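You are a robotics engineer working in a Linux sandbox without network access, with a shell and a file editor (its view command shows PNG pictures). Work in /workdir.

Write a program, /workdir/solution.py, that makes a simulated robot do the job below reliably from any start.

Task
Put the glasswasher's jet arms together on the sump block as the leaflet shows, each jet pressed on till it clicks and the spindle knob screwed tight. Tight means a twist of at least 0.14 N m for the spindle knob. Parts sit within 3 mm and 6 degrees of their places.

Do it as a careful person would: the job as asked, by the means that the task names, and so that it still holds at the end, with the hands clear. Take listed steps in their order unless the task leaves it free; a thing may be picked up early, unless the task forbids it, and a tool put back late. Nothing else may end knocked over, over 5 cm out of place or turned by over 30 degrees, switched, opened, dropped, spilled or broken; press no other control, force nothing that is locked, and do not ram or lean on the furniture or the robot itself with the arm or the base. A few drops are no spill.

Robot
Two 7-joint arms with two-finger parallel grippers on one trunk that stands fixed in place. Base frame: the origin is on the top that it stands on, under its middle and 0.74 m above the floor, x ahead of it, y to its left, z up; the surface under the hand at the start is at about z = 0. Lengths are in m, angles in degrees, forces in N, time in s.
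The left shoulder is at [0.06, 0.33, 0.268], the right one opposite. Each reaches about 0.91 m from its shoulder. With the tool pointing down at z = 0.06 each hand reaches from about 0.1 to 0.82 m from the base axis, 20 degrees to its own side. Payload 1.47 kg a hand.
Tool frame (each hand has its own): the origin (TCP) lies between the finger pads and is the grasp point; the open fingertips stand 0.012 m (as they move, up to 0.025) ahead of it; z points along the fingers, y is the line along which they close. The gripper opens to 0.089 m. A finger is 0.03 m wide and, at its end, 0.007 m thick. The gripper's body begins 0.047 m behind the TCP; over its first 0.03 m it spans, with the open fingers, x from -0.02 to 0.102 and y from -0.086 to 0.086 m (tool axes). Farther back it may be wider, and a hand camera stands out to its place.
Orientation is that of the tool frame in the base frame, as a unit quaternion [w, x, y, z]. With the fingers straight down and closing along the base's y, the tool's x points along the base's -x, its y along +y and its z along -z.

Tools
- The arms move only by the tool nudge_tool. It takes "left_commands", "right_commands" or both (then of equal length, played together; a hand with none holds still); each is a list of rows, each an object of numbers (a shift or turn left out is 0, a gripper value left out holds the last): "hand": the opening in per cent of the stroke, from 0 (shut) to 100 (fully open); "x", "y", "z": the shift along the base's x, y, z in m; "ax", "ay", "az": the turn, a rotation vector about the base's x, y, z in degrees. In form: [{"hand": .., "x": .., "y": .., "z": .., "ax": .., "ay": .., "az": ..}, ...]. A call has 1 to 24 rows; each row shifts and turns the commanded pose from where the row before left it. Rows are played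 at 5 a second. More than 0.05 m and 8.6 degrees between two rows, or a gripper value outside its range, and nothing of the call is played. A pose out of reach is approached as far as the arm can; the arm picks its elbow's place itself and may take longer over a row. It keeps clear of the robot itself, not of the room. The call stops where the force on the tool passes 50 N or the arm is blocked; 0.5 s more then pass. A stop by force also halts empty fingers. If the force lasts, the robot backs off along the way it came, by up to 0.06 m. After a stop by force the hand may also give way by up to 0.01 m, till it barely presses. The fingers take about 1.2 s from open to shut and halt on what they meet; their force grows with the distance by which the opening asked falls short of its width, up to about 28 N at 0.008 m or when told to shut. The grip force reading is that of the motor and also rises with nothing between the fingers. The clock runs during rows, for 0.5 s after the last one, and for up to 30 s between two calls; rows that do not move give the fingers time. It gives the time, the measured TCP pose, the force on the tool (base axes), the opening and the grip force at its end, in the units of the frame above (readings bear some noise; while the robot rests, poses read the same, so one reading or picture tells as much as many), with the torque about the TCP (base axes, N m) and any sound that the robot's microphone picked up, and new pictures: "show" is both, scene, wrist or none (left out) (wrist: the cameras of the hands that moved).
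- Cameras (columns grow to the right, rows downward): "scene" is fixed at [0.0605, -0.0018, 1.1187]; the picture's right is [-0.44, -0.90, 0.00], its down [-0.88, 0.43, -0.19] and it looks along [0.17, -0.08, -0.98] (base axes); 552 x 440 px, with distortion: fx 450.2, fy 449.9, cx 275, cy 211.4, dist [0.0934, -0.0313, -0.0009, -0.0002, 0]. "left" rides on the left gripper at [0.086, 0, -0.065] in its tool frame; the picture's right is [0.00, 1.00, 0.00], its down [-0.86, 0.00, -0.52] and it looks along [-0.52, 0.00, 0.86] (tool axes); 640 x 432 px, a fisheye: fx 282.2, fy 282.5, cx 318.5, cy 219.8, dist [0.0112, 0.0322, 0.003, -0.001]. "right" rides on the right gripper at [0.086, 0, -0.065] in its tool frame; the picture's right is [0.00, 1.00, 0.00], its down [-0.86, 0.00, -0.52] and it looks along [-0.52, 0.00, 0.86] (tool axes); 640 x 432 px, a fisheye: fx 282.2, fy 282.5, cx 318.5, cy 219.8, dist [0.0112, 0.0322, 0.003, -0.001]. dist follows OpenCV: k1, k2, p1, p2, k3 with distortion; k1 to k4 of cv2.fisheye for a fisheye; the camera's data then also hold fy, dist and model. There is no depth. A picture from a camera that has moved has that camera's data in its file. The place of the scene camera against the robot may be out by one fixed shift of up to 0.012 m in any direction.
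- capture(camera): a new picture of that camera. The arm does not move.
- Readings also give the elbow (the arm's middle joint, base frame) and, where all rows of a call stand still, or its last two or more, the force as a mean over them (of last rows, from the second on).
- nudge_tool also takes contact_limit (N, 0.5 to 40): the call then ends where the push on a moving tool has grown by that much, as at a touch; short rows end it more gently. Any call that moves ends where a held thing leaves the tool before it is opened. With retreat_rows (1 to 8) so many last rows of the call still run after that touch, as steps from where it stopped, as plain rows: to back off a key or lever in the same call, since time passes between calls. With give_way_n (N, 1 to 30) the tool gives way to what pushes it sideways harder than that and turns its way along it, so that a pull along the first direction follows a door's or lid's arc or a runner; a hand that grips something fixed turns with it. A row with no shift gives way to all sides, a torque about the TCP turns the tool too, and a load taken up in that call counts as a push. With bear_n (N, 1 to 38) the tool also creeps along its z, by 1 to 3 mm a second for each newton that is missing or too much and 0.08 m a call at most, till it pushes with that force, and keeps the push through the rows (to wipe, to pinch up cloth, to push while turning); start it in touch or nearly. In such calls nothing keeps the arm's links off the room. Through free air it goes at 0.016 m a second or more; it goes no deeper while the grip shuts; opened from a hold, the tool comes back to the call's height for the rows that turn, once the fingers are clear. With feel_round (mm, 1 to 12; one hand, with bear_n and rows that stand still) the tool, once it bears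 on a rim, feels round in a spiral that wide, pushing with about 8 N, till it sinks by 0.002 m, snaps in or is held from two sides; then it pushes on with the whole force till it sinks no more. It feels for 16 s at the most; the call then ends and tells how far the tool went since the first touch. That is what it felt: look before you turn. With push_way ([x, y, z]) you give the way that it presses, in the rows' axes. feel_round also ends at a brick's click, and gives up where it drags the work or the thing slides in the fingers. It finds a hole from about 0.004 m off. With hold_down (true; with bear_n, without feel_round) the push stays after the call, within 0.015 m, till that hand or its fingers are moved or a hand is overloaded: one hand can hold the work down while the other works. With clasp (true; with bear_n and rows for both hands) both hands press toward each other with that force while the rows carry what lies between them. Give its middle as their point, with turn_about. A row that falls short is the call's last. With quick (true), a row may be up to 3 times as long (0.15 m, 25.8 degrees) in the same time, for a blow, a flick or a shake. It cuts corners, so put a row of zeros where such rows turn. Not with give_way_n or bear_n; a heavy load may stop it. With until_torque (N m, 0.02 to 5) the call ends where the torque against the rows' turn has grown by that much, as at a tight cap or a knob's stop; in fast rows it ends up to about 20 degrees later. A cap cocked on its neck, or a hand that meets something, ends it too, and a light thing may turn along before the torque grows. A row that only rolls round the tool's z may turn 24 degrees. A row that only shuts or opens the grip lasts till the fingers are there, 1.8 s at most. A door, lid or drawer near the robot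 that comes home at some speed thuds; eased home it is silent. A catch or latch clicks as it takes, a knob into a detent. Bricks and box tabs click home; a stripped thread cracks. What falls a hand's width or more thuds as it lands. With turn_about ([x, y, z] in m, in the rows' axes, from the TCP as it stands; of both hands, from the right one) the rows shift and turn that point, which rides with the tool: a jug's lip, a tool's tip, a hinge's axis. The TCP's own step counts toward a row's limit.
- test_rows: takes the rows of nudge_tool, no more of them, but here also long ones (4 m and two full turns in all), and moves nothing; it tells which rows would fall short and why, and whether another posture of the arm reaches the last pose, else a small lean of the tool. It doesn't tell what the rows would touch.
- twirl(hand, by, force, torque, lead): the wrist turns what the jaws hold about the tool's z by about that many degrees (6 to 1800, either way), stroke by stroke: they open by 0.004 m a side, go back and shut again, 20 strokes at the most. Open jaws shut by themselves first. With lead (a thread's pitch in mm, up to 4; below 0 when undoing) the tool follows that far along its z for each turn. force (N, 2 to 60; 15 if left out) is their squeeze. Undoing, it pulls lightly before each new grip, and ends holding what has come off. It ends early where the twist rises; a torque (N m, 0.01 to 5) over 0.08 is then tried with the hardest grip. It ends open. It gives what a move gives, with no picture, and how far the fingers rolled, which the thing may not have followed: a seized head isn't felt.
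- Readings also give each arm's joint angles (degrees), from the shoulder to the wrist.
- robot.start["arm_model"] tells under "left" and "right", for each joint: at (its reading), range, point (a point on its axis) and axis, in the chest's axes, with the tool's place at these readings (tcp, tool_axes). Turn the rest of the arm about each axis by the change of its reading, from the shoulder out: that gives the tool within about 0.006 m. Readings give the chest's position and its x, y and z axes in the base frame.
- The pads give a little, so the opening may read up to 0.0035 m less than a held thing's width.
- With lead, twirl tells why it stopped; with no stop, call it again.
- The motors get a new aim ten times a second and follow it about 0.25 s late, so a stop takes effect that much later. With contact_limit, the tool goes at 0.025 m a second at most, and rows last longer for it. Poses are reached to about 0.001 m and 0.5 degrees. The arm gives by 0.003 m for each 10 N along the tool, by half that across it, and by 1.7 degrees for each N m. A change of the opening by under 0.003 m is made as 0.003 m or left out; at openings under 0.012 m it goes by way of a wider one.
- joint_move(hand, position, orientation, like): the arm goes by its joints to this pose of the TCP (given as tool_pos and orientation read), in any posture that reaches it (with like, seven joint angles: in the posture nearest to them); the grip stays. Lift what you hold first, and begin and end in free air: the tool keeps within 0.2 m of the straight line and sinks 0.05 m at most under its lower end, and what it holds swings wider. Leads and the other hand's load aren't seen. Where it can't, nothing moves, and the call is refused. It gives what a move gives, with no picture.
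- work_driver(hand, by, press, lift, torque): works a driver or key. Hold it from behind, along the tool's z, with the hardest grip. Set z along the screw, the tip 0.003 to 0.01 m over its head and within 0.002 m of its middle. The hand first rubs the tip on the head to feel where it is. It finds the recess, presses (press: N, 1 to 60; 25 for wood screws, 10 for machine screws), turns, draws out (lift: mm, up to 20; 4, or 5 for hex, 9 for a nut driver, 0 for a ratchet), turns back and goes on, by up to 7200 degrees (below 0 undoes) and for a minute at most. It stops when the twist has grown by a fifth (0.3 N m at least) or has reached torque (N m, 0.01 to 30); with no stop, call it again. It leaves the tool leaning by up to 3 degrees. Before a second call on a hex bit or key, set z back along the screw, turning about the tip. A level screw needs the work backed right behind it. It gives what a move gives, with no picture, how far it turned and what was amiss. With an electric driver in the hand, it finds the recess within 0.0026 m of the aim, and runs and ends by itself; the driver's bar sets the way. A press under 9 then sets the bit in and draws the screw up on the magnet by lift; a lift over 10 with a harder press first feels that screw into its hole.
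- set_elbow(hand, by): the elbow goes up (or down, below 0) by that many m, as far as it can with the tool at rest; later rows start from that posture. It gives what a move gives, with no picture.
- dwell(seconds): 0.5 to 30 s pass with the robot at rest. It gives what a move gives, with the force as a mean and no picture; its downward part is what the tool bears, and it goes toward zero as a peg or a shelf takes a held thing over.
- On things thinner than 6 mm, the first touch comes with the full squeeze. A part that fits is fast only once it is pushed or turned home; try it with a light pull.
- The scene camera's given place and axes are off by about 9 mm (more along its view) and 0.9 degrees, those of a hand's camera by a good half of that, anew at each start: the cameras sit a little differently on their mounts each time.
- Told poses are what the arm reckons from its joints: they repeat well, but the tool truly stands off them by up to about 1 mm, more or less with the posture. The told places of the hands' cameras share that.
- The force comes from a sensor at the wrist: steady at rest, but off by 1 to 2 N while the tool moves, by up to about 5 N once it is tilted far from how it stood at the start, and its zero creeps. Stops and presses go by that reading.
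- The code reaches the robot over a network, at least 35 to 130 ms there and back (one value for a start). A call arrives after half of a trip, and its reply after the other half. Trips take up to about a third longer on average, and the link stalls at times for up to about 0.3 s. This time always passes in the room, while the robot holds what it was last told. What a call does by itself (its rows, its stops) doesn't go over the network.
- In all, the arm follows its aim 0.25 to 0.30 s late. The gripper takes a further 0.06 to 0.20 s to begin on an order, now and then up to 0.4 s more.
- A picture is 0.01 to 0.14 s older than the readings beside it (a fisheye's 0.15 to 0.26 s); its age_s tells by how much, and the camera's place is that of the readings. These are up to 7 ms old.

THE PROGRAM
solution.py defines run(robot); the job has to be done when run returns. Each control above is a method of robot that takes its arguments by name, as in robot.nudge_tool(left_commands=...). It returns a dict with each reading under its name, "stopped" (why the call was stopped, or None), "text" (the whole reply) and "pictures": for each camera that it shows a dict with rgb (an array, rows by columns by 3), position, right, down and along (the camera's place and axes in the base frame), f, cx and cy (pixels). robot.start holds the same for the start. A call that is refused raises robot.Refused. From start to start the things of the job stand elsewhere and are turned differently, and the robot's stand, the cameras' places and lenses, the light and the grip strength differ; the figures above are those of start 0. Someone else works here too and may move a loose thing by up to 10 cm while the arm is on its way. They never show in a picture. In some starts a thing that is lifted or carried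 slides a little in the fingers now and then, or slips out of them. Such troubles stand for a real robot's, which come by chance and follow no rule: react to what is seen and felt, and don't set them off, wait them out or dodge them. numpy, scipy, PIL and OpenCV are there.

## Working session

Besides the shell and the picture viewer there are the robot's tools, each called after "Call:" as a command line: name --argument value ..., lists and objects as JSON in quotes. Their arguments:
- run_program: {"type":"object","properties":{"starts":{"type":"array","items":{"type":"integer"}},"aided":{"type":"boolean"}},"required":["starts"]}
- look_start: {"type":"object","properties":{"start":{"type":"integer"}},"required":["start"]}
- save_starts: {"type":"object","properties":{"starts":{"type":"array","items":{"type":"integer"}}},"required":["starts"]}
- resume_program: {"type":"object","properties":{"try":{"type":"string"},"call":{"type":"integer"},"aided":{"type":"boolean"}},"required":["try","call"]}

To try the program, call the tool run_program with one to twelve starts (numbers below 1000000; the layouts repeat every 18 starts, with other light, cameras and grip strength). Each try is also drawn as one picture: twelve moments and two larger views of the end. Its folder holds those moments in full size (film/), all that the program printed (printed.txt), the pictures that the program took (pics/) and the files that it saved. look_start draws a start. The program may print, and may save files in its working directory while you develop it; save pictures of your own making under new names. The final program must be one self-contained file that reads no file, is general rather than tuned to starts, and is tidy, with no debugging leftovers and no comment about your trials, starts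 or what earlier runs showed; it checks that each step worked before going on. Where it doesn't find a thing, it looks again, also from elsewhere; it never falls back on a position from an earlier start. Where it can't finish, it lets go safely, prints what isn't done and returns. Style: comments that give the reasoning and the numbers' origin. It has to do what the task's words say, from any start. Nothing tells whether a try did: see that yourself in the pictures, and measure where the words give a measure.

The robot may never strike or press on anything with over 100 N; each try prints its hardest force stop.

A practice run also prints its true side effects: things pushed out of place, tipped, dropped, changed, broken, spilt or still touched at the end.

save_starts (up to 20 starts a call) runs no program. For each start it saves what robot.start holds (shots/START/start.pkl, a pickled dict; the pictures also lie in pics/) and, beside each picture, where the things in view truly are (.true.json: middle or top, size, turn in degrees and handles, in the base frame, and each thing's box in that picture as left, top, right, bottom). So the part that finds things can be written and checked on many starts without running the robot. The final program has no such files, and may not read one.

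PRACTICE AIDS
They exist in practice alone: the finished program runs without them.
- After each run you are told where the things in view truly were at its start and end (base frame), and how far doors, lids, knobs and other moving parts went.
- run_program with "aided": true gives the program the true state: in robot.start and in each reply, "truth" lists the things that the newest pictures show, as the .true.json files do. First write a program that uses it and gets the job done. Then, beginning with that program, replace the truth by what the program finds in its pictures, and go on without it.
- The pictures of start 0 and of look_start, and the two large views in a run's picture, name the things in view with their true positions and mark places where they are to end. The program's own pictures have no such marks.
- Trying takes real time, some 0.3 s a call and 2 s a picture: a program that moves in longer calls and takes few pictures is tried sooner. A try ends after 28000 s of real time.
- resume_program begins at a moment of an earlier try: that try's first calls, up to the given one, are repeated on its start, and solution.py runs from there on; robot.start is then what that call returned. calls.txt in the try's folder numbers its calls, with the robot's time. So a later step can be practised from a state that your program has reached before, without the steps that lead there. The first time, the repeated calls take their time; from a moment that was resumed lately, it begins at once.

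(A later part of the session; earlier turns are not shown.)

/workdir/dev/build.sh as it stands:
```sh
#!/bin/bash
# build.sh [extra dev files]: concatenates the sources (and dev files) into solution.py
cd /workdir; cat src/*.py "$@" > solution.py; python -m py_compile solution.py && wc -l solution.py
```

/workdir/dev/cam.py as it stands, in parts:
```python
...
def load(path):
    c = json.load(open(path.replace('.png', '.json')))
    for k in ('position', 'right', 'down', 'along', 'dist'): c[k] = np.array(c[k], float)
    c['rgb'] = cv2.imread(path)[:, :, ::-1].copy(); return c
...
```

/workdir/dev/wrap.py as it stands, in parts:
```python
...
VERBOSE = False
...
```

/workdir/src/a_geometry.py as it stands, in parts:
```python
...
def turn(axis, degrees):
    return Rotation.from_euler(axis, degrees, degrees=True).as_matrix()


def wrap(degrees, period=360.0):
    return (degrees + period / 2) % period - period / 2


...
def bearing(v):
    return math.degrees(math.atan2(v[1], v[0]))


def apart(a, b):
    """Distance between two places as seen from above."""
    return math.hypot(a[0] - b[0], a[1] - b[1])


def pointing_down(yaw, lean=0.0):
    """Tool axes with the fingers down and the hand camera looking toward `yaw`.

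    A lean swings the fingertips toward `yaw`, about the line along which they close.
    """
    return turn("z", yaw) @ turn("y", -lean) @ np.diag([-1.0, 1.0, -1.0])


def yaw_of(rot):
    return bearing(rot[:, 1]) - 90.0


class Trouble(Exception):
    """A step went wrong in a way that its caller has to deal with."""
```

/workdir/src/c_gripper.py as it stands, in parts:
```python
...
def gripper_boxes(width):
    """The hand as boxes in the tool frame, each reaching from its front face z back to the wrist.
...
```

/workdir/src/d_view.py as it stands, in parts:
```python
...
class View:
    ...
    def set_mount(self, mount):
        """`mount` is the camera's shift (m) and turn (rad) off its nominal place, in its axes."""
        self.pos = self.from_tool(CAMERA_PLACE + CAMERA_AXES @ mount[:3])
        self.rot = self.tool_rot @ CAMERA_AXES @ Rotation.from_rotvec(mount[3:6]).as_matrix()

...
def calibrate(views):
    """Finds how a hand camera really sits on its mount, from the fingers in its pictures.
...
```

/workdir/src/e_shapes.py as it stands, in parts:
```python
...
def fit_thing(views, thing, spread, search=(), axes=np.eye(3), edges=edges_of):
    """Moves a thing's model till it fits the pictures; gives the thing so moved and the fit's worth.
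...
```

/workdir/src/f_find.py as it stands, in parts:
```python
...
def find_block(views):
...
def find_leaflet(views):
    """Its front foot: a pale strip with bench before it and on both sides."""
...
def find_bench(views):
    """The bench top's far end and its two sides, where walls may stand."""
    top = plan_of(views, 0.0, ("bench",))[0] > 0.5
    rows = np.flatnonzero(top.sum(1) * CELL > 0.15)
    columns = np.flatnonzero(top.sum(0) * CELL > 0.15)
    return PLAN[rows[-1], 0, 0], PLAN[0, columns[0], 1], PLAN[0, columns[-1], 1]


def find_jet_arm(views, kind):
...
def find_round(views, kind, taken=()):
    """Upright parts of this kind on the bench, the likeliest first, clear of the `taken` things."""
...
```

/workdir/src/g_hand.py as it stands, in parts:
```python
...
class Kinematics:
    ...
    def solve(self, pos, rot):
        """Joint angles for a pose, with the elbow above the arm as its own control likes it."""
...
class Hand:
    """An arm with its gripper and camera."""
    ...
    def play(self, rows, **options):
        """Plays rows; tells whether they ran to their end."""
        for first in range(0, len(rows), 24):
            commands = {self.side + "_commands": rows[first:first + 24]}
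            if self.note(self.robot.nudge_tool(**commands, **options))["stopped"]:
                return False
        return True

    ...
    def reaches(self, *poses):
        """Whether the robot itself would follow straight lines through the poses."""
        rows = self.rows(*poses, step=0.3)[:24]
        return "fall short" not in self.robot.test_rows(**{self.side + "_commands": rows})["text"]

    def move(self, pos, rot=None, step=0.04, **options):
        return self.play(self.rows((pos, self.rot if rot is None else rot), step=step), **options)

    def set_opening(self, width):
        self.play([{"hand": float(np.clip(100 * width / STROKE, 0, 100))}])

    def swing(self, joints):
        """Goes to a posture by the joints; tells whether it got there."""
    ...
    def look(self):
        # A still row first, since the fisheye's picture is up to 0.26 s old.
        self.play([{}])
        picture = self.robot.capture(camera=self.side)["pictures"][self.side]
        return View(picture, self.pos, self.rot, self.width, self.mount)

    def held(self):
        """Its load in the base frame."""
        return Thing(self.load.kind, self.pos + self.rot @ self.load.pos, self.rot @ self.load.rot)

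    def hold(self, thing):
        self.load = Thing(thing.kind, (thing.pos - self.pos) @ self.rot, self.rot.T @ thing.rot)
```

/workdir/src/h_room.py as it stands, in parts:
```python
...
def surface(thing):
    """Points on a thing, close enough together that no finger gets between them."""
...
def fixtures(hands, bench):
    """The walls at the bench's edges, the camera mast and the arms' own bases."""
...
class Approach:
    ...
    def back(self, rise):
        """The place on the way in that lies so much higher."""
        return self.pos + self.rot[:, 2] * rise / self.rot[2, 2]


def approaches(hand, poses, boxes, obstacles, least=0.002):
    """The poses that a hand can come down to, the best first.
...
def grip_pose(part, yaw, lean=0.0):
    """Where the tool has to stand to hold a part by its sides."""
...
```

```bash
cd /workdir; cat > dev/x1.py <<'E'
SURVEY = {"left": ((.35, .25, 90, 1.0), (.45, .10, 0, 1.0), (.42, .22, 180, .25), (.30, .05, 180, 1.0), (.33, .05, -90, .55)),
          "right": ((.33, -.45, -90, 1.0), (.42, -.20, 0, 1.0), (.33, -.30, 90, .55), (.30, -.15, 180, 1.0), (.42, -.42, 180, .25))}
PARK = {"left": (0.35, 0.40, 0.30), "right": (0.33, -0.50, 0.30)}

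class Job:
    def __init__(self, robot):
        self.robot = robot
        self.hands = [Hand(robot, side) for side in ("left", "right")]
        self.fitted = []

    def park(self, hand):
        pos = np.array(PARK[hand.side])
        if np.linalg.norm(hand.pos - pos) > 0.01:
            hand.swing(hand.arm.solve(pos, pointing_down(bearing(hand.arm.shoulder - pos))))

    def survey(self):
        views = []
        for hand in self.hands: self.park(hand)
        for hand in self.hands:
            own = []
            for x, y, yaw, opening in SURVEY[hand.side]:
                q = hand.arm.solve(vec(x, y, 0.28), pointing_down(yaw))
                if q is None: print('no posture', x, y, yaw); continue
                if hand.swing(q):
                    hand.set_opening(opening * STROKE)
                    own.append(hand.look())
            self.park(hand)
            hand.mount, worth = calibrate(own)
            print('mount', hand.side, np.round(hand.mount * ([1e3] * 3 + [57.3] * 3), 2), worth)
            for view in own: view.set_mount(hand.mount)
            views += own
        self.block, self.leaflet = find_block(views), find_leaflet(views)
        self.fixed = np.vstack([fixtures(self.hands, find_bench(views)), surface(self.leaflet)])
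        self.loose = [find_jet_arm(views, kind) for kind in (WASH_ARM, RINSE_ARM)]
        for kind in ROUND_KINDS:
            self.loose += [thing for _, thing in find_round(views, kind, [self.block, self.leaflet] + self.loose)[:kind.count]]
        for t in [self.block, self.leaflet] + self.loose: print(getattr(t.kind, 'name', t.kind), t.pos.round(4), round(t.yaw, 1))

    def obstacles(self, hand, without=()):
        return np.vstack([self.fixed] + [surface(t) for t in [self.block] + self.loose + self.fitted if t not in without])

    def go(self, approach):
        hand = approach.hand
        for other in self.hands:
            if other is not hand: self.park(other)
        return hand.swing(approach.posture) and hand.reaches((approach.pos, approach.rot))

    def pick(self, kind, side=None):
        for part in sorted((t for t in self.loose if t.kind is kind), key=lambda t: -min(apart(t.pos, h.arm.shoulder) for h in self.hands)):
            for hand in sorted(self.hands, key=lambda h: apart(h.arm.shoulder, part.pos)):
                opening = 2 * kind.radius + 0.012
                yaws = range(0, 360, 10) if isinstance(kind, Round) else (part.yaw, part.yaw + 180)
                for way in approaches(hand, [(*grip_pose(part, yaw), 0) for yaw in yaws], gripper_boxes(opening), self.obstacles(hand, [part])):
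                    if not self.go(way): continue
                    hand.set_opening(opening)
                    hand.move(way.back(0.07 - kind.grip if kind.height < .03 else 0.04), way.rot)
                    view = hand.look()
                    seen, worth = fit_thing([view], part, (0.003, 0.003, 0, 0, 0, 0 if isinstance(kind, Round) else 2), ((0, 0.006, 0.001), (1, 0.006, 0.001)))
                    print('PICK', kind.name, 'moved', ((seen.pos - part.pos) * 1e3).round(1), 'worth %.2f' % worth, seen.pos.round(4), 'room', way.room)
                    yaw = yaw_of(way.rot)
                    if isinstance(kind, JetArm): yaw += wrap(seen.yaw - yaw, 180)
                    pos, rot = grip_pose(seen, yaw)
                    hand.move(pos + UP * (kind.height + 0.005 - kind.grip), rot)
                    hand.move(pos, rot, contact_limit=5)
                    hand.set_opening(0)
                    hand.hold(seen); hand.load.pos[1] = 0
                    self.loose.remove(part)
                    hand.move(hand.pos + UP * 0.05)
                    self.in_hand(hand, hand.look())
                    hand.move(way.back(0.27 - way.pos[2]))
                    return hand
        raise Trouble('no pick ' + kind.name)

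    def in_hand(self, hand, view):
        before = hand.load
        seen, worth = fit_thing([view], hand.held(), (0.002, 0.0004, 0.001, 0, 2, 0 if isinstance(before.kind, Round) else 2), axes=hand.rot)
        hand.hold(seen)
        print('INHAND', before.kind.name, (before.pos * 1e3).round(2), '->', (hand.load.pos * 1e3).round(2), Rotation.from_matrix(hand.load.rot @ before.rot.T).as_rotvec(degrees=True).round(2), 'worth %.2f' % worth, 'w', hand.width)

    def tool_for(self, hand, pos, yaw):
        rot = turn('z', yaw) @ hand.load.rot.T
        return pos - rot @ hand.load.pos, rot

    def carry(self, hand, foot, yaws, entry):
        """foot: where the part's foot is at the end of the way in"""
        poses = [(*self.tool_for(hand, foot, yaw), 0) for yaw in yaws]
        for way in approaches(hand, poses, gripper_boxes(hand.width + 0.008), self.obstacles(hand), 0.001):
            if self.go(way):
                hand.move(way.back(entry + 0.02 - foot[2]), way.rot)
                return way
        raise Trouble('no place')

    def refit_block(self, view):
        b, worth = fit_thing([view], self.block, (0.002, 0.002, 0, 0, 0, 1))
        print('BLOCK moved', ((b.pos - self.block.pos) * 1e3).round(2), round(b.yaw - self.block.yaw, 2), 'worth %.2f' % worth)
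        self.block = b

    def let_go(self, hand):
        self.fitted.append(hand.held())
        hand.set_opening(hand.width + 0.011)
        hand.load = None
        hand.move(hand.pos + UP * 0.05); hand.look()
        hand.move(vec(hand.pos[:2], 0.27))

    def insert(self, hand, where, entry, end, yaws):
        self.carry(hand, vec(where()[:2], end), yaws, entry)
        view = hand.look()
        self.in_hand(hand, view); self.refit_block(view)
        yaw = hand.held().yaw
        if isinstance(hand.load.kind, JetArm): yaw += wrap(yaws[0] - yaw, 180)
        hand.move(*self.tool_for(hand, vec(where()[:2], entry + 0.005), yaw))
        hand.look()
        hand.move(*self.tool_for(hand, vec(where()[:2], end), yaw), contact_limit=5)
        print('FOOT', hand.held().pos.round(4), 'wanted', where().round(4), end)
        if hand.held().pos[2] > end + 0.005:
            hand.play([{}] * 3, bear_n=10, feel_round=3)
            print('FOOT', hand.held().pos.round(4))
            hand.move(hand.pos - UP * (hand.held().pos[2] - end), contact_limit=5)
            print('FOOT', hand.held().pos.round(4))

def save_state(job, tag):
    d = dict(job.__dict__); d.pop('robot'); d['hands'] = [(h.mount, h.load) for h in job.hands]
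    def enc(t): return (getattr(t.kind, 'name', t.kind), t.pos, t.rot) if isinstance(t, Thing) else [enc(x) for x in t] if isinstance(t, list) else tuple(enc(x) for x in t) if isinstance(t, tuple) else t
    _pickle.dump({k: enc(v) for k, v in d.items()}, open('state_%s.pkl' % tag, 'wb')); print('STATE', tag, 'after call', job.robot.n)

def run(robot):
    global VERBOSE; VERBOSE = True
    job = Job(robot); job.survey(); save_state(job, 'survey')
    for kind in (PIPE, FILTER):
        hand = job.pick(kind)
        job.insert(hand, lambda: job.block.carry(vec(WELLS[kind][0], 0, 0)), BLOCK_TOP, WELL_FLOOR - 0.003, range(0, 360, 10))
        job.let_go(hand)
    save_state(job, 'wells')
    for kind, end in ((RING, 0.089), (WASH_ARM, 0.087)):
        hand = job.pick(kind)
        job.insert(hand, lambda: job.block.pos, SPINDLE_TOP, end, range(0, 360, 10) if kind is RING else (job.block.yaw, job.block.yaw + 180))
        job.let_go(hand)
    save_state(job, 'wash')
E
dev/build.sh dev/x1.py dev/wrap.py
```

```text
1150 solution.py
```

Call:
run_program --starts '[0]' --aided true

```text
start 0: the program ran to its end; ended at 221 s after 157 calls; force stops 0; side effects: none; picture: runs/007_start0/film.png
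truly, at the start (base frame, m): filter middle [0.221, -0.498, 0.025], turned -133.0 degrees; overflow pipe middle [0.207, -0.087, 0.026], turned 68.0 degrees; slip ring middle [0.463, 0.136, 0.005], turned -168.0 degrees; slip ring middle [0.152, -0.084, 0.005], turned -115.0 degrees; wash arm middle [0.399, 0.279, 0.014], turned -90.0 degrees; spacer middle [0.434, -0.355, 0.011], turned 149.0 degrees; rinse arm middle [0.302, 0.332, 0.011], turned -96.0 degrees; blue jet middle [0.442, -0.17, 0.009], turned 25.0 degrees; blue jet middle [0.378, 0.032, 0.009], turned 113.0 degrees; blue jet middle [0.294, 0.139, 0.009], turned 133.0 degrees; blue jet middle [0.229, 0.207, 0.009], turned 94.0 degrees; blue jet middle [0.064, -0.085, 0.009], turned -17.0 degrees; blue jet middle [0.587, 0.217, 0.009], turned 114.0 degrees; red jet middle [0.419, -0.102, 0.009], turned 79.0 degrees; red jet middle [0.224, -0.387, 0.009], turned -75.0 degrees; spindle knob middle [0.154, -0.204, 0.008], turned 27.0 degrees
truly, at the end (base frame, m): filter middle [0.325, -0.235, 0.033], turned -21.0 degrees; overflow pipe middle [0.324, -0.098, 0.034], turned 61.0 degrees; slip ring middle [0.152, -0.084, 0.005], turned -115.0 degrees; wash arm middle [0.325, -0.166, 0.089], turned -90.0 degrees; spacer middle [0.434, -0.355, 0.011], turned 149.0 degrees; rinse arm middle [0.302, 0.332, 0.011], turned -96.0 degrees; blue jet middle [0.442, -0.17, 0.009], turned 25.0 degrees; blue jet middle [0.378, 0.032, 0.009], turned 113.0 degrees; blue jet middle [0.294, 0.139, 0.009], turned 133.0 degrees; blue jet middle [0.229, 0.207, 0.009], turned 94.0 degrees; blue jet middle [0.064, -0.085, 0.009], turned -17.0 degrees; blue jet middle [0.587, 0.217, 0.009], turned 114.0 degrees; red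 jet middle [0.419, -0.102, 0.009], turned 79.0 degrees; red jet middle [0.224, -0.387, 0.009], turned -75.0 degrees; spindle knob middle [0.154, -0.204, 0.008], turned 27.0 degrees; sump block middle [0.324, -0.166, 0.078], turned -90.0 degrees
```

```bash
cd /workdir; sed -n '/^mount right/,$p' runs/007_start0/log.txt | cut -c1-330
```

```text
mount right [ 6.54  0.15  2.33  0.33  0.2  -0.41] 0.967948717948718
block [ 0.3255 -0.1673  0.    ] -90.1
leaflet [ 0.501 -0.168  0.   ] -4.5
wash arm [0.4    0.2796 0.    ] 89.8
rinse arm [0.3034 0.3325 0.    ] 84.3
filter [ 0.2215 -0.496   0.    ] 0.0
blue jet [0.3788 0.0329 0.    ] 0.0
blue jet [0.2948 0.1402 0.    ] 0.0
blue jet [ 0.4426 -0.1698  0.    ] 0.0
blue jet [0.2299 0.2087 0.    ] 0.0
blue jet [0.5858 0.2162 0.    ] 0.0
blue jet [ 0.0672 -0.0826  0.    ] 0.0
red jet [ 0.4195 -0.1023  0.    ] 0.0
red jet [ 0.2237 -0.3861  0.    ] 0.0
spacer [ 0.4341 -0.3556  0.    ] 0.0
slip ring [0.4636 0.1369 0.    ] 0.0
slip ring [ 0.151 -0.083  0.   ] 0.0
overflow pipe [ 0.2063 -0.0867  0.    ] 0.0
spindle knob [ 0.1565 -0.2038  0.    ] 0.0
STATE survey after call 40
  #41 joint r {'position': [0.206, -0.087, 0.29]} -> [205.7, -86.6, 289.5] F[-0.1, 0.3, 0.1] T[-0.05, -0.01, 0.02] w22.0 g0 t71  
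  #43 nudge r {'rows': '1  hand=40'} -> [206.1, -86.9, 289.3] F[-0.2, 0.2, 0.1] T[-0.03, -0.03, 0.01] w36.0 g0 t72  {"right joints allow a turn about the tool's z of": [230.0, -250.0]}
  #44 nudge r {'rows': '5 x+0.2 y+0.2 z-191.1'} -> [206.2, -86.4, 99.7] F[-0.1, 0.0, 0.1] T[0.0, -0.02, 0.01] w36.0 g0 t74  {"right joints allow a turn about the tool's z of": [220.0, -220.0]}
  #45 nudge r {'rows': '1 '} -> [206.1, -86.5, 99.7] F[-0.1, 0.1, 0.2] T[-0.01, -0.02, 0.02] w36.0 g0 t75  {"right joints allow a turn about the tool's z of": [220.0, -220.0]}
  #46 capture right
PICK overflow pipe moved [ 0.8 -0.2  0. ] worth 0.58 [ 0.2071 -0.087   0.    ] room 0.02629523677845011
  #47 nudge r {'rows': '1 x+1 y-0.5 z-17.5'} -> [207.0, -87.6, 81.9] F[0.0, 0.2, -0.3] T[-0.03, 0.01, 0.0] w36.0 g0 t76  {"right joints allow a turn about the tool's z of": [220.0, -220.0]}
  #48 nudge r {'contact_limit': 5, 'rows': '1 x+0.1 y+0.6 z-23.7 ax+0.1 ay-0.1 az+0.1'} -> [207.3, -87.1, 57.6] F[-0.1, -0.1, 0.4] T[0.02, -0.01, 0.01] w36.0 g0 t77  {"right joints allow a turn about the tool's z of": [220.0, -220.0]}
  #49 nudge r {'rows': '1  hand=0'} -> [207.3, -87.2, 57.6] F[0.2, -0.1, 0.6] T[0.0, 0.03, 0.02] w23.5 g28 t78  {"right joints allow a turn about the tool's z of": [220.0, -220.0]}
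  #50 nudge r {'rows': '2 z+50'} -> [207.2, -86.6, 107.4] F[0.1, 0.2, -0.2] T[-0.03, 0.01, 0.0] w23.5 g28 t80  {"right joints allow a turn about the tool's z of": [220.0, -220.0]}
  #51 nudge r {'rows': '1 '} -> [207.3, -86.5, 108.3] F[0.3, 0.3, -0.1] T[-0.05, 0.05, 0.0] w23.5 g28 t80  {"right joints allow a turn about the tool's z of": [220.0, -220.0]}
  #52 capture right
INHAND overflow pipe [ 0.2  0.  57.6] -> [-2.98 -0.09 59.54] [ 0.   -0.83 -0.  ] worth 0.80 w 0.0235
  #53 nudge r {'rows': '5 x-1 y-0.2 z+161.7'} -> [206.0, -87.1, 269.0] F[-0.2, 0.4, 0.2] T[-0.07, -0.03, 0.0] w23.5 g28 t82  {"right joints allow a turn about the tool's z of": [230.0, -250.0]}
  #54 joint r {'position': [0.325, -0.1, 0.29]} -> [326.3, -100.0, 290.3] F[-0.3, 0.1, 0.4] T[-0.04, -0.05, 0.01] w23.5 g28 t83  
  #56 nudge r {'rows': '5 x+0.5 y+1.8 z-180.7 ax-0.2 ay-0.2 az-0.1'} -> [325.7, -98.1, 108.6] F[-0.2, 0.3, 0.2] T[-0.06, -0.03, 0.01] w23.5 g28 t85  {"right joints allow a turn about the tool's z of": [190.0, -170.0]}
  #57 nudge r {'rows': '1 '} -> [325.9, -97.9, 109.1] F[0.0, -0.2, 0.3] T[0.03, 0.01, 0.01] w23.5 g28 t86  {"right joints allow a turn about the tool's z of": [190.0, -170.0]}
  #58 capture right
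INHAND overflow pipe [-2.98 -0.09 59.54] -> [-2.56 -0.13 59.37] [-0.    0.26  0.  ] worth 0.87 w 0.0235
BLOCK moved [-0.8  -0.59  0.  ] 0.05 worth 0.70
  #59 nudge r {'rows': '1 x+0.3 y-0.6 z-14.7 ax+0.2 ay+0.3'} -> [326.4, -98.5, 94.3] F[0.0, 0.0, -0.1] T[-0.01, 0.0, 0.01] w23.5 g28 t87  {"right joints allow a turn about the tool's z of": [190.0, -170.0]}
  #60 nudge r {'rows': '1 '} -> [326.5, -98.4, 94.7] F[0.0, 0.1, 0.1] T[-0.01, 0.0, 0.02] w23.5 g28 t88  {"right joints allow a turn about the tool's z of": [190.0, -170.0]}
  #61 capture right
  #62 nudge r {'contact_limit': 5, 'rows': '1 x-0.3 y-0.1 z-34.3 ax-0.3 ay-0.1 az+0.1'} -> [326.1, -99.0, 86.0] F[-0.1, 0.2, -0.1] T[-0.04, -0.01, 0.01] w23.5 g28 t89 stopped in row 1 (right hand): the force on the tool changed by as much as was asked; the commanded pose now lies on the row's line, as far along as the tool got {
FOOT [ 0.3245 -0.1001  0.0266] wanted [ 0.3248 -0.0999  0.    ] 0.001
  #63 nudge r {'bear_n': 10, 'feel_round': 3, 'rows': '3 '} -> [324.7, -98.6, 65.6] F[-0.4, -0.8, 0.8] T[0.01, 0.01, 0.02] w23.5 g28 t97 stopped in row 3 (right hand): it sank and bears again, or is held from two sides; the commanded pose is now the measured one {"right joints allow a turn about the tool's z of": [180.0, -170.0]
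     TEXT time_s: 96.8
left_tool_pos: [0.35, 0.3999, 0.2997]
left_orientation: [0.001, 0.993, 0.117, 0.001]
left_contact_force: [0.0, -0.3, 0.2]
left_mean force: [-0.09, -0.24, 0.13]
left_torque: [0.05, 0.0, -0.01]
left_width: 0.0487
left_grasp_force: 0.1
left_joint angles: [-13.2, -35.9, -0.3, 137.0, -0.1, 78.8, -0.1]
left_elbow: [-0.0659, 0.301, 0.5359]
right_tool_pos: [0.3247, -0.0986, 0.0656]
right_orientation: [0.002, 0.907, 0.42, 0.002]
right_contact_force: [-0.4, -0.8, 0.8]
right_mean force: [-1.89, -2.08, 6.7]
right_torque: [0.01, 0.01, 0.02]
right_width: 0.0235
right_grasp_force: 27.9
right_joint angles: [38.5, -4.4, 2.8, 153.0, -0.1, 31.1, -8.4]
right_elbow: [0.0822, -0.309, 0.5642]
right joints allow a turn about the tool's z of: [180.0, -170.0]
the right tool went since the first touch: [-0.0015, 0.0003, 0.0]
chest position: [-0.0, -0.0002, 0.2681]
chest axes: [[1.0, 0.0, 0.0], [0.0, 1.0, 0.0], [0.0, 0.0, 1.0]]
stopped in row 3 (right hand): it sank and bears again, or is held from two sides; the commanded pose is now the measured one
FOOT [ 0.3233 -0.1006  0.0062]
  #64 nudge r {'contact_limit': 5, 'rows': '1 z-5.2'} -> [324.9, -98.6, 65.6] F[-0.1, -0.2, 0.4] T[-0.01, -0.02, 0.01] w23.5 g28 t98 stopped in row 1 (right hand): the force on the tool changed by as much as was asked; the commanded pose now lies on the row's line, as far along as the tool got {"right joints allow a turn about t
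FOOT [ 0.3235 -0.1004  0.0062]
  #65 nudge r {'rows': '1  hand=39'} -> [324.9, -98.6, 65.5] F[0.0, -0.1, 0.1] T[0.0, -0.01, 0.01] w34.8 g0 t99  {"right joints allow a turn about the tool's z of": [180.0, -170.0]}
  #66 nudge r {'rows': '2 z+50'} -> [324.4, -98.9, 115.1] F[-0.3, -0.3, -0.3] T[0.04, -0.05, 0.01] w34.8 g0 t100  {"right joints allow a turn about the tool's z of": [190.0, -170.0]}
  #67 nudge r {'rows': '1 '} -> [324.9, -98.7, 115.5] F[-0.4, -0.1, -0.2] T[0.01, -0.07, 0.01] w34.8 g0 t101  {"right joints allow a turn about the tool's z of": [190.0, -170.0]}
  #68 capture right
  #69 nudge r {'rows': '4 z+154.5'} -> [324.8, -98.7, 270.1] F[-0.3, -0.5, 0.7] T[0.06, -0.02, 0.01] w34.8 g0 t102  {"right joints allow a turn about the tool's z of": [230.0, -240.0]}
  #70 joint r {'position': [0.221, -0.496, 0.29]} -> [221.2, -496.6, 289.8] F[0.1, -0.2, 0.1] T[0.02, 0.02, 0.01] w34.8 g0 t105  
  #72 nudge r {'rows': '1  hand=70'} -> [221.2, -496.3, 289.8] F[0.3, 0.0, 0.3] T[0.0, 0.04, 0.01] w61.5 g0 t106  {"right joints allow a turn about the tool's z of": [260.0, -280.0]}
  #73 nudge r {'rows': '5 x+0.3 y+0.3 z-194.9 ay-0.1 az-0.2'} -> [221.6, -495.2, 95.2] F[0.3, -0.2, 0.5] T[0.03, 0.03, 0.0] w61.5 g0 t108  {"right joints allow a turn about the tool's z of": [200.0, -230.0]}
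  #74 nudge r {'rows': '1 '} -> [221.7, -495.3, 95.1] F[0.2, 0.1, 0.3] T[-0.01, 0.02, 0.01] w61.5 g0 t109  {"right joints allow a turn about the tool's z of": [200.0, -230.0]}
  #75 capture right
PICK filter moved [ 0.1 -2.2  0. ] worth 0.60 [ 0.2216 -0.4982  0.    ] room 0.05
  #76 nudge r {'rows': '1 x-0.1 y-2.9 z-17.2 ax-0.1 ay+0.2 az+0.4'} -> [222.0, -498.5, 77.5] F[0.2, -0.1, -0.1] T[0.01, 0.03, 0.01] w61.5 g0 t110  {"right joints allow a turn about the tool's z of": [200.0, -220.0]}
  #77 nudge r {'contact_limit': 5, 'rows': '1 x-0.4 y+0.3 z-22.6 ax+0.3 az-0.1'} -> [220.8, -498.0, 55.1] F[0.3, 0.0, -0.1] T[-0.01, 0.05, 0.01] w61.5 g0 t111  {"right joints allow a turn about the tool's z of": [190.0, -220.0]}
  #78 nudge r {'rows': '1  hand=0'} -> [220.7, -497.9, 55.2] F[0.2, -0.3, 0.1] T[0.04, 0.04, 0.01] w49.6 g28 t113  {"right joints allow a turn about the tool's z of": [190.0, -220.0]}
  #79 nudge r {'rows': '2 z+50'} -> [221.0, -497.7, 105.0] F[-0.1, 0.1, -0.4] T[-0.01, -0.03, 0.02] w49.6 g28 t114  {"right joints allow a turn about the tool's z of": [210.0, -230.0]}
  #80 nudge r {'rows': '1 '} -> [221.3, -497.9, 105.0] F[-0.1, -0.3, -0.4] T[0.04, -0.03, 0.02] w49.3 g28 t115  {"right joints allow a turn about the tool's z of": [210.0, -230.0]}
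  #81 capture right
INHAND filter [ 0.82  0.   55.2 ] -> [ 1.03  0.18 55.24] [-0.    0.24  0.  ] worth 0.63 w 0.0493
  #82 nudge r {'rows': '5 x+0.2 y+1.9 z+165'} -> [221.3, -495.9, 270.3] F[-0.3, 0.0, -0.3] T[-0.01, -0.06, 0.01] w49.3 g27 t117  {"right joints allow a turn about the tool's z of": [260.0, -280.0]}
  #83 joint r {'position': [0.326, -0.236, 0.29]} -> [325.9, -236.3, 290.0] F[0.1, -0.1, -0.3] T[-0.01, 0.0, 0.01] w49.3 g27 t119  
  #85 nudge r {'rows': '5 x-1.3 y-0.3 z-184.8 ax-0.1 ay-0.1'} -> [323.9, -237.3, 105.0] F[-0.3, -0.1, -0.2] T[0.01, -0.03, 0.01] w49.3 g27 t121  {"right joints allow a turn about the tool's z of": [260.0, -180.0]}
  #86 nudge r {'rows': '1 '} -> [323.9, -236.9, 105.1] F[-0.3, 0.0, 0.0] T[-0.01, -0.05, 0.01] w49.3 g27 t122  {"right joints allow a turn about the tool's z of": [260.0, -180.0]}
  #87 capture right
INHAND filter [ 1.03  0.18 55.24] -> [ 0.45  0.14 55.48] [ 0.   -0.23  0.  ] worth 0.49 w 0.0493
BLOCK moved [-0.61  0.84  0.  ] 0.4 worth 0.48
  #88 nudge r {'rows': '1 x+0.5 y+1.4 z-14.6 ax+0.3 ay-0.2'} -> [324.6, -235.2, 90.3] F[-0.3, 0.1, -0.2] T[-0.01, -0.04, 0.02] w49.3 g28 t122  {"right joints allow a turn about the tool's z of": [260.0, -180.0]}
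  #89 nudge r {'rows': '1 '} -> [324.6, -235.3, 90.1] F[0.0, -0.1, -0.6] T[0.01, -0.01, 0.01] w49.3 g28 t123  {"right joints allow a turn about the tool's z of": [260.0, -180.0]}
  #90 capture right
  #91 nudge r {'contact_limit': 5, 'rows': '1 x-0.2 y-0.2 z-33.6 ax+0.1 ay+0.3 az+0.1'} -> [324.4, -235.7, 63.1] F[-0.2, -0.3, 0.8] T[0.01, -0.07, 0.0] w49.3 g27 t126 stopped in row 1 (right hand): the force on the tool changed by as much as was asked; the commanded pose now lies on the row's line, as far along as the tool got {
FOOT [ 0.3244 -0.2351  0.0076] wanted [ 0.3245 -0.2351  0.    ] 0.001
  #92 nudge r {'bear_n': 10, 'feel_round': 3, 'rows': '3 '} -> [325.4, -237.3, 63.3] F[-0.2, 0.2, 0.9] T[0.01, 0.04, 0.01] w49.3 g28 t131 stopped in row 3 (right hand): it sank and bears again, or is held from two sides; the commanded pose is now the measured one {"right joints allow a turn about the tool's z of": [260.0, -180.0
     TEXT time_s: 130.8
left_tool_pos: [0.35, 0.3998, 0.2997]
left_orientation: [0.001, 0.993, 0.117, 0.001]
left_contact_force: [0.1, -0.2, 0.1]
left_mean force: [-0.04, -0.15, 0.06]
left_torque: [0.03, 0.01, -0.01]
left_width: 0.0487
left_grasp_force: 0.0
left_joint angles: [-13.2, -35.9, -0.3, 137.0, -0.1, 78.8, 0.0]
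left_elbow: [-0.0659, 0.301, 0.5359]
right_tool_pos: [0.3254, -0.2373, 0.0633]
right_orientation: [-0.006, 0.862, 0.508, 0.002]
right_contact_force: [-0.2, 0.2, 0.9]
right_mean force: [-1.08, -0.96, 7.53]
right_torque: [0.01, 0.04, 0.01]
right_width: 0.0493
right_grasp_force: 27.7
right_joint angles: [19.8, -17.6, -1.0, 166.5, 0.9, 31.0, -42.9]
right_elbow: [0.024, -0.3439, 0.5632]
right joints allow a turn about the tool's z of: [260.0, -180.0]
the right tool went since the first touch: [0.0, -0.0019, 0.0003]
chest position: [-0.0, -0.0002, 0.2681]
chest axes: [[1.0, 0.0, 0.0], [0.0, 1.0, 0.0], [0.0, 0.0, 1.0]]
stopped in row 3 (right hand): it sank and bears again, or is held from two sides; the commanded pose is now the measured one
FOOT [ 0.3256 -0.2363  0.0078]
  #93 nudge r {'contact_limit': 5, 'rows': '1 z-6.8'} -> [325.9, -237.1, 63.0] F[-0.1, 0.0, 0.9] T[0.03, 0.02, 0.0] w49.3 g27 t132 stopped in row 1 (right hand): the force on the tool changed by as much as was asked; the commanded pose now lies on the row's line, as far along as the tool got {"right joints allow a turn about the
FOOT [ 0.3261 -0.2359  0.0075]
  #94 nudge r {'rows': '1  hand=68'} -> [325.9, -237.1, 63.0] F[0.0, 0.0, 0.3] T[0.0, 0.0, 0.01] w60.0 g0 t133  {"right joints allow a turn about the tool's z of": [260.0, -180.0]}
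  #95 nudge r {'rows': '2 z+50'} -> [325.2, -237.8, 113.6] F[0.5, -0.1, 0.3] T[0.02, 0.06, 0.03] w60.0 g0 t134  {"right joints allow a turn about the tool's z of": [260.0, -180.0]}
  #96 nudge r {'rows': '1 '} -> [325.3, -237.2, 113.0] F[0.0, -0.5, 0.1] T[0.06, -0.01, 0.01] w60.0 g0 t135  {"right joints allow a turn about the tool's z of": [260.0, -180.0]}
  #97 capture right
  #98 nudge r {'rows': '4 z+157'} -> [325.8, -237.3, 270.8] F[-0.3, -0.3, 0.3] T[0.05, -0.05, 0.0] w60.0 g0 t136  {"right joints allow a turn about the tool's z of": [260.0, -220.0]}
STATE wells after call 98
  #99 joint r {'position': [0.33, -0.5, 0.3]} -> [330.4, -500.8, 300.2] F[0.1, -0.1, 0.3] T[0.02, 0.02, 0.01] w60.0 g0 t138  
  #100 joint l {'position': [0.464, 0.137, 0.29]} -> [463.8, 138.2, 290.2] F[0.0, -0.1, 0.0] T[0.02, 0.0, -0.01] w48.7 g0 t141  
  #102 nudge l {'rows': '1  hand=52'} -> [463.1, 137.3, 289.9] F[0.1, -0.2, -0.2] T[0.03, 0.02, -0.01] w46.1 g0 t143  {"left joints allow a turn about the tool's z of": [170.0, -180.0]}
  #103 nudge l {'rows': '5 x+0.5 y-0.4 z-195.2 ax-0.2 ay+0.1'} -> [463.9, 136.3, 94.8] F[-0.1, 0.0, 0.2] T[0.0, -0.02, 0.0] w46.1 g0 t145  {"left joints allow a turn about the tool's z of": [170.0, -180.0]}
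  #104 nudge l {'rows': '1 '} -> [463.8, 136.6, 94.9] F[0.1, 0.1, 0.1] T[0.0, 0.02, -0.01] w46.1 g0 t145  {"left joints allow a turn about the tool's z of": [170.0, -180.0]}
  #105 capture left
PICK slip ring moved [-0.  -0.7  0. ] worth 0.80 [0.4636 0.1363 0.    ] room 0.029086244251318977
  #106 nudge l {'rows': '2 x-0.2 y-0.3 z-56.2 ax+0.3 ay-0.1'} -> [464.2, 135.9, 38.7] F[0.1, 0.1, 0.1] T[0.0, 0.01, 0.0] w46.1 g0 t147  {"left joints allow a turn about the tool's z of": [210.0, -220.0]}
  #107 nudge l {'contact_limit': 5, 'rows': '1 x-0.6 y+0.4 z-13 ax-0.2 ay-0.2'} -> [463.2, 136.7, 25.6] F[0.0, 0.0, 0.6] T[0.0, 0.0, 0.0] w46.1 g0 t148  {"left joints allow a turn about the tool's z of": [210.0, -220.0]}
  #108 nudge l {'rows': '1  hand=0'} -> [463.0, 136.8, 25.5] F[0.1, 0.2, 0.7] T[-0.01, 0.01, 0.0] w33.1 g28 t149  {"left joints allow a turn about the tool's z of": [210.0, -220.0]}
  #109 nudge l {'rows': '2 z+50'} -> [462.4, 136.6, 75.6] F[0.0, 0.2, 0.4] T[-0.02, 0.0, -0.01] w33.1 g28 t150  {"left joints allow a turn about the tool's z of": [180.0, -180.0]}
  #110 nudge l {'rows': '1 '} -> [462.9, 136.4, 75.5] F[-0.1, 0.1, 0.1] T[0.0, -0.01, -0.01] w33.1 g28 t151  {"left joints allow a turn about the tool's z of": [180.0, -180.0]}
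  #111 capture left
INHAND slip ring [ 0.61  0.   25.5 ] -> [-0.35  0.03 26.85] [ 0.    1.69 -0.  ] worth 0.67 w 0.0331
  #112 nudge l {'rows': '5 x+0.7 y+0.5 z+194.5'} -> [463.6, 137.1, 270.5] F[-0.1, 0.2, 0.0] T[-0.02, -0.02, -0.01] w33.1 g28 t153  {"left joints allow a turn about the tool's z of": [170.0, -180.0]}
  #113 joint l {'position': [0.326, -0.172, 0.29]} -> [326.5, -170.8, 290.0] F[0.0, 0.5, 0.0] T[-0.06, 0.01, -0.01] w33.1 g28 t155  
  #115 nudge l {'rows': '3 x-1 y+1 z-89.2 ay-0.1'} -> [325.7, -170.7, 201.2] F[0.0, 0.0, 0.2] T[0.0, 0.0, -0.01] w33.1 g28 t157  {"left joints allow a turn about the tool's z of": [210.0, -180.0]}
  #116 nudge l {'rows': '1 '} -> [325.8, -170.6, 201.0] F[-0.1, -0.1, 0.1] T[0.03, -0.01, -0.01] w33.1 g28 t158  {"left joints allow a turn about the tool's z of": [210.0, -180.0]}
  #117 capture left
INHAND slip ring [-0.35  0.03 26.85] -> [-0.24 -0.09 26.71] [0.   0.18 0.  ] worth 0.72 w 0.0331
BLOCK moved [1.96 0.21 0.  ] -0.44 worth 0.68
  #118 nudge l {'rows': '1 x+0.6 y+2.8 z-15.3 ax+0.2 ay+0.3'} -> [326.7, -167.8, 186.2] F[0.0, 0.1, 0.3] T[-0.02, 0.01, 0.0] w33.1 g28 t159  {"left joints allow a turn about the tool's z of": [210.0, -180.0]}
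  #119 nudge l {'rows': '1 '} -> [326.4, -167.7, 186.1] F[-0.2, 0.0, 0.1] T[-0.01, -0.03, -0.01] w33.1 g28 t160  {"left joints allow a turn about the tool's z of": [210.0, -180.0]}
  #120 capture left
  #121 nudge l {'contact_limit': 5, 'rows': '2 y-0.1 z-70.4 ax-0.1 ay-0.2 az+0.1'} -> [326.4, -168.1, 164.7] F[0.0, 0.3, 0.2] T[-0.04, 0.0, 0.0] w33.1 g28 t162 stopped in row 1 (left hand): the force on the tool changed by as much as was asked; the commanded pose now lies on the row's line, as far along as the tool got {"left jo
FOOT [ 0.3259 -0.1672  0.138 ] wanted [ 0.3261 -0.1669  0.    ] 0.089
  #122 nudge l {'bear_n': 10, 'feel_round': 3, 'rows': '3 '} -> [325.9, -167.2, 109.4] F[-0.4, 0.6, 1.6] T[-0.05, -0.02, 0.0] w33.1 g28 t167 stopped in row 3 (left hand): it sank and bears again, or is held from two sides; the commanded pose is now the measured one {"left joints allow a turn about the tool's z of": [210.0, -200.
     TEXT time_s: 166.7
left_tool_pos: [0.3259, -0.1672, 0.1094]
left_orientation: [-0.004, 0.866, -0.501, -0.006]
left_contact_force: [-0.4, 0.6, 1.6]
left_mean force: [-0.29, 0.63, 2.99]
left_torque: [-0.05, -0.02, 0.0]
left_width: 0.0331
left_grasp_force: 28.1
left_joint angles: [58.9, 25.8, 3.4, 102.5, -1.8, 52.5, 3.0]
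left_elbow: [0.1479, 0.179, 0.509]
right_tool_pos: [0.3305, -0.5002, 0.3003]
right_orientation: [-0.001, 0.961, -0.276, -0.001]
right_contact_force: [-0.2, -0.1, -0.1]
right_mean force: [-0.09, -0.15, 0.02]
right_torque: [0.02, -0.04, 0.01]
right_width: 0.06
right_grasp_force: 0.1
right_joint angles: [-31.0, -31.2, -1.0, 133.7, -0.4, 77.6, 0.3]
right_elbow: [-0.0321, -0.2759, 0.5459]
left joints allow a turn about the tool's z of: [210.0, -200.0]
the left tool went since the first touch: [-0.0006, 0.0011, -0.0553]
chest position: [-0.0, -0.0002, 0.2681]
chest axes: [[1.0, 0.0, 0.0], [0.0, 1.0, 0.0], [0.0, 0.0, 1.0]]
stopped in row 3 (left hand): it sank and bears again, or is held from two sides; the commanded pose is now the measured one
FOOT [ 0.3257 -0.1666  0.0827]
  #123 nudge l {'contact_limit': 5, 'rows': '1 z+6.3'} -> [325.8, -166.8, 115.4] F[0.1, -0.3, 0.4] T[-0.02, -0.02, -0.01] w33.1 g28 t168  {"left joints allow a turn about the tool's z of": [210.0, -200.0]}
FOOT [ 0.3256 -0.1662  0.0887]
  #124 nudge l {'rows': '1  hand=50'} -> [325.8, -166.7, 115.3] F[-0.1, 0.3, 0.4] T[-0.04, -0.01, -0.01] w44.1 g0 t169  {"left joints allow a turn about the tool's z of": [210.0, -200.0]}
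  #125 nudge l {'rows': '2 z+50'} -> [325.6, -166.8, 165.3] F[-0.2, 0.3, 0.2] T[-0.03, -0.03, -0.01] w44.1 g0 t170  {"left joints allow a turn about the tool's z of": [210.0, -180.0]}
  #126 nudge l {'rows': '1 '} -> [325.9, -167.3, 165.6] F[-0.2, 0.2, 0.4] T[-0.03, -0.03, -0.01] w44.1 g0 t171  {"left joints allow a turn about the tool's z of": [210.0, -180.0]}
  #127 capture left
  #128 nudge l {'rows': '3 z+104.4'} -> [326.0, -167.7, 269.6] F[-0.2, 0.5, 0.0] T[-0.07, -0.03, -0.01] w44.1 g0 t172  {"left joints allow a turn about the tool's z of": [180.0, -180.0]}
  #129 joint l {'position': [0.4, 0.28, 0.29]} -> [400.0, 279.9, 289.8] F[-0.2, 0.1, 0.5] T[-0.01, -0.04, -0.01] w44.1 g0 t174  
  #131 nudge l {'rows': '1  hand=63'} -> [400.3, 279.5, 290.1] F[-0.3, -0.1, 0.2] T[0.02, -0.04, -0.01] w56.0 g0 t176  {"left joints allow a turn about the tool's z of": [170.0, -330.0]}
  #132 nudge l {'rows': '5 x-0.3 y+0.1 z-196.4 ax-0.1 ay+0.2 az+0.1'} -> [399.5, 279.8, 93.5] F[0.0, 0.0, 0.4] T[0.01, 0.0, 0.0] w56.0 g0 t177  {"left joints allow a turn about the tool's z of": [100.0, -300.0]}
  #133 nudge l {'rows': '1 '} -> [399.2, 279.4, 93.2] F[-0.1, 0.1, 0.3] T[-0.01, -0.01, 0.0] w56.0 g0 t178  {"left joints allow a turn about the tool's z of": [100.0, -300.0]}
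  #134 capture left
PICK wash arm moved [-0.2 -1.1  0. ] worth 0.86 [0.3998 0.2785 0.    ] room 0.04277658173031803
  #135 nudge l {'rows': '2 x+0.6 y-0.9 z-44.5 ax+0.2 ay-0.1 az+0.2'} -> [399.9, 279.0, 48.9] F[-0.2, 0.1, 0.4] T[-0.01, -0.03, 0.0] w56.0 g0 t179  {"left joints allow a turn about the tool's z of": [90.0, -250.0]}
  #136 nudge l {'contact_limit': 5, 'rows': '1 x-0.1 y-0.5 z-22.2 ax+0.2 ay-0.2 az-0.3'} -> [399.9, 278.1, 27.0] F[0.0, 0.1, 0.5] T[-0.02, 0.01, -0.01] w56.0 g0 t181  {"left joints allow a turn about the tool's z of": [90.0, -250.0]}
  #137 nudge l {'rows': '1  hand=0'} -> [399.8, 278.2, 26.9] F[-0.1, 0.4, 0.5] T[-0.05, -0.01, -0.01] w44.1 g27 t183  {"left joints allow a turn about the tool's z of": [90.0, -250.0]}
  #138 nudge l {'rows': '2 z+50'} -> [399.3, 277.8, 77.1] F[0.0, 0.4, -1.7] T[-0.05, 0.0, -0.01] w44.1 g28 t184  {"left joints allow a turn about the tool's z of": [100.0, -260.0]}
  #139 nudge l {'rows': '1 '} -> [399.5, 277.8, 76.8] F[0.0, 0.3, -1.7] T[-0.05, 0.0, -0.01] w44.1 g28 t185  {"left joints allow a turn about the tool's z of": [100.0, -260.0]}
  #140 capture left
INHAND wash arm [-0.14  0.   26.9 ] -> [-0.1  -0.05 27.41] [ 0.   -0.14  0.14] worth 0.76 w 0.0441
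  #141 nudge l {'rows': '5 x+0.5 y+1.8 z+193.2'} -> [399.9, 279.9, 269.4] F[0.2, 0.0, -1.8] T[0.0, 0.03, -0.01] w44.1 g27 t186  {"left joints allow a turn about the tool's z of": [170.0, -330.0]}
  #142 joint l {'position': [0.326, -0.168, 0.29]} -> [327.6, -166.3, 290.7] F[0.1, 0.4, -1.9] T[-0.06, 0.01, -0.01] w44.1 g28 t189  
  #144 nudge l {'rows': '3 x-1.6 y-1 z-89.3 ax-0.1 ay+0.2 az+0.1'} -> [323.9, -168.9, 200.8] F[0.1, 0.3, -1.7] T[-0.05, 0.01, 0.0] w44.1 g28 t191  {"left joints allow a turn about the tool's z of": [150.0, -210.0]}
  #145 nudge l {'rows': '1 '} -> [324.2, -168.6, 200.9] F[0.1, 0.4, -1.8] T[-0.06, 0.01, 0.0] w44.1 g28 t192  {"left joints allow a turn about the tool's z of": [150.0, -210.0]}
  #146 capture left
INHAND wash arm [-0.1  -0.05 27.41] -> [ 0.08 -0.09 27.36] [-0.    0.14  0.03] worth 0.69 w 0.0441
BLOCK moved [0.52 0.58 0.  ] -0.2 worth 0.26
  #147 nudge l {'rows': '1 x+2.3 y+2.2 z-14.5 ax+0.2 ay-0.2 az+0.2'} -> [327.2, -166.6, 186.6] F[-0.2, 0.0, -1.6] T[0.0, -0.03, -0.01] w44.1 g28 t193  {"left joints allow a turn about the tool's z of": [180.0, -210.0]}
  #148 nudge l {'rows': '1 '} -> [326.9, -166.5, 186.5] F[-0.1, 0.0, -1.6] T[-0.01, -0.01, -0.01] w44.1 g27 t194  {"left joints allow a turn about the tool's z of": [180.0, -210.0]}
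  #149 capture left
  #150 nudge l {'contact_limit': 5, 'rows': '2 x-0.4 y+0.1 z-72.1 ax+0.2 ay-0.2 az-0.4'} -> [326.0, -167.7, 148.4] F[-0.2, -2.6, -1.5] T[-0.04, -0.04, 0.0] w44.1 g28 t196 stopped in row 2 (left hand): the force on the tool changed by as much as was asked; the commanded pose now lies on the row's line, as far along as the tool go
FOOT [ 0.3261 -0.1678  0.121 ] wanted [ 0.3266 -0.1663  0.    ] 0.087
  #151 nudge l {'bear_n': 10, 'feel_round': 3, 'rows': '3 '} -> [324.2, -164.7, 109.3] F[-0.3, 0.0, -0.5] T[0.0, -0.04, -0.03] w44.1 g28 t216 stopped in row 3 (left hand): it sank and bears again, or is held from two sides; the commanded pose is now the measured one {"left joints allow a turn about the tool's z of": [180.0, -240
     TEXT time_s: 215.7
left_tool_pos: [0.3242, -0.1647, 0.1093]
left_orientation: [-0.001, -0.703, 0.71, -0.02]
left_contact_force: [-0.3, 0.0, -0.5]
left_mean force: [-0.93, -1.14, 4.87]
left_torque: [0.0, -0.04, -0.03]
left_width: 0.0441
left_grasp_force: 28.3
left_joint angles: [57.7, 23.5, 4.7, 107.0, -3.2, 47.4, -26.4]
left_elbow: [0.144, 0.1891, 0.5159]
right_tool_pos: [0.3305, -0.5002, 0.3003]
right_orientation: [-0.001, 0.961, -0.276, -0.001]
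right_contact_force: [0.1, 0.0, 0.0]
right_mean force: [0.12, -0.08, -0.05]
right_torque: [0.0, 0.01, 0.02]
right_width: 0.06
right_grasp_force: 0.1
right_joint angles: [-31.0, -31.2, -1.0, 133.7, -0.4, 77.6, 0.3]
right_elbow: [-0.0321, -0.2759, 0.5459]
left joints allow a turn about the tool's z of: [180.0, -240.0]
the left tool went since the first touch: [-0.0016, 0.0028, 0.0]
chest position: [-0.0, -0.0002, 0.2681]
chest axes: [[1.0, 0.0, 0.0], [0.0, 1.0, 0.0], [0.0, 0.0, 1.0]]
stopped in row 3 (left hand): it sank and bears again, or is held from two sides; the commanded pose is now the measured one
FOOT [ 0.325  -0.1656  0.082 ]
  #152 nudge l {'contact_limit': 5, 'rows': '1 z+5'} -> [324.4, -164.9, 114.1] F[0.0, 0.0, -1.6] T[-0.03, -0.02, -0.01] w44.1 g28 t216  {"left joints allow a turn about the tool's z of": [180.0, -240.0]}
FOOT [ 0.3252 -0.1659  0.0868]
  #153 nudge l {'rows': '1  hand=62'} -> [324.5, -165.3, 114.3] F[-0.2, 0.4, 0.2] T[-0.06, -0.02, -0.01] w55.7 g0 t218  {"left joints allow a turn about the tool's z of": [180.0, -240.0]}
  #154 nudge l {'rows': '2 z+50'} -> [324.1, -164.7, 164.7] F[-0.2, 0.2, 0.4] T[-0.02, -0.03, -0.01] w55.7 g0 t219  {"left joints allow a turn about the tool's z of": [180.0, -210.0]}
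  #155 nudge l {'rows': '1 '} -> [324.2, -165.2, 164.8] F[-0.2, 0.1, 0.4] T[-0.01, -0.02, -0.01] w55.7 g0 t220  {"left joints allow a turn about the tool's z of": [180.0, -210.0]}
  #156 capture left
  #157 nudge l {'rows': '3 z+105.2'} -> [323.8, -164.2, 269.5] F[-0.4, 0.1, -0.2] T[-0.01, -0.06, -0.01] w55.7 g0 t221  {"left joints allow a turn about the tool's z of": [150.0, -210.0]}
STATE wash after call 157
cpu 11
```

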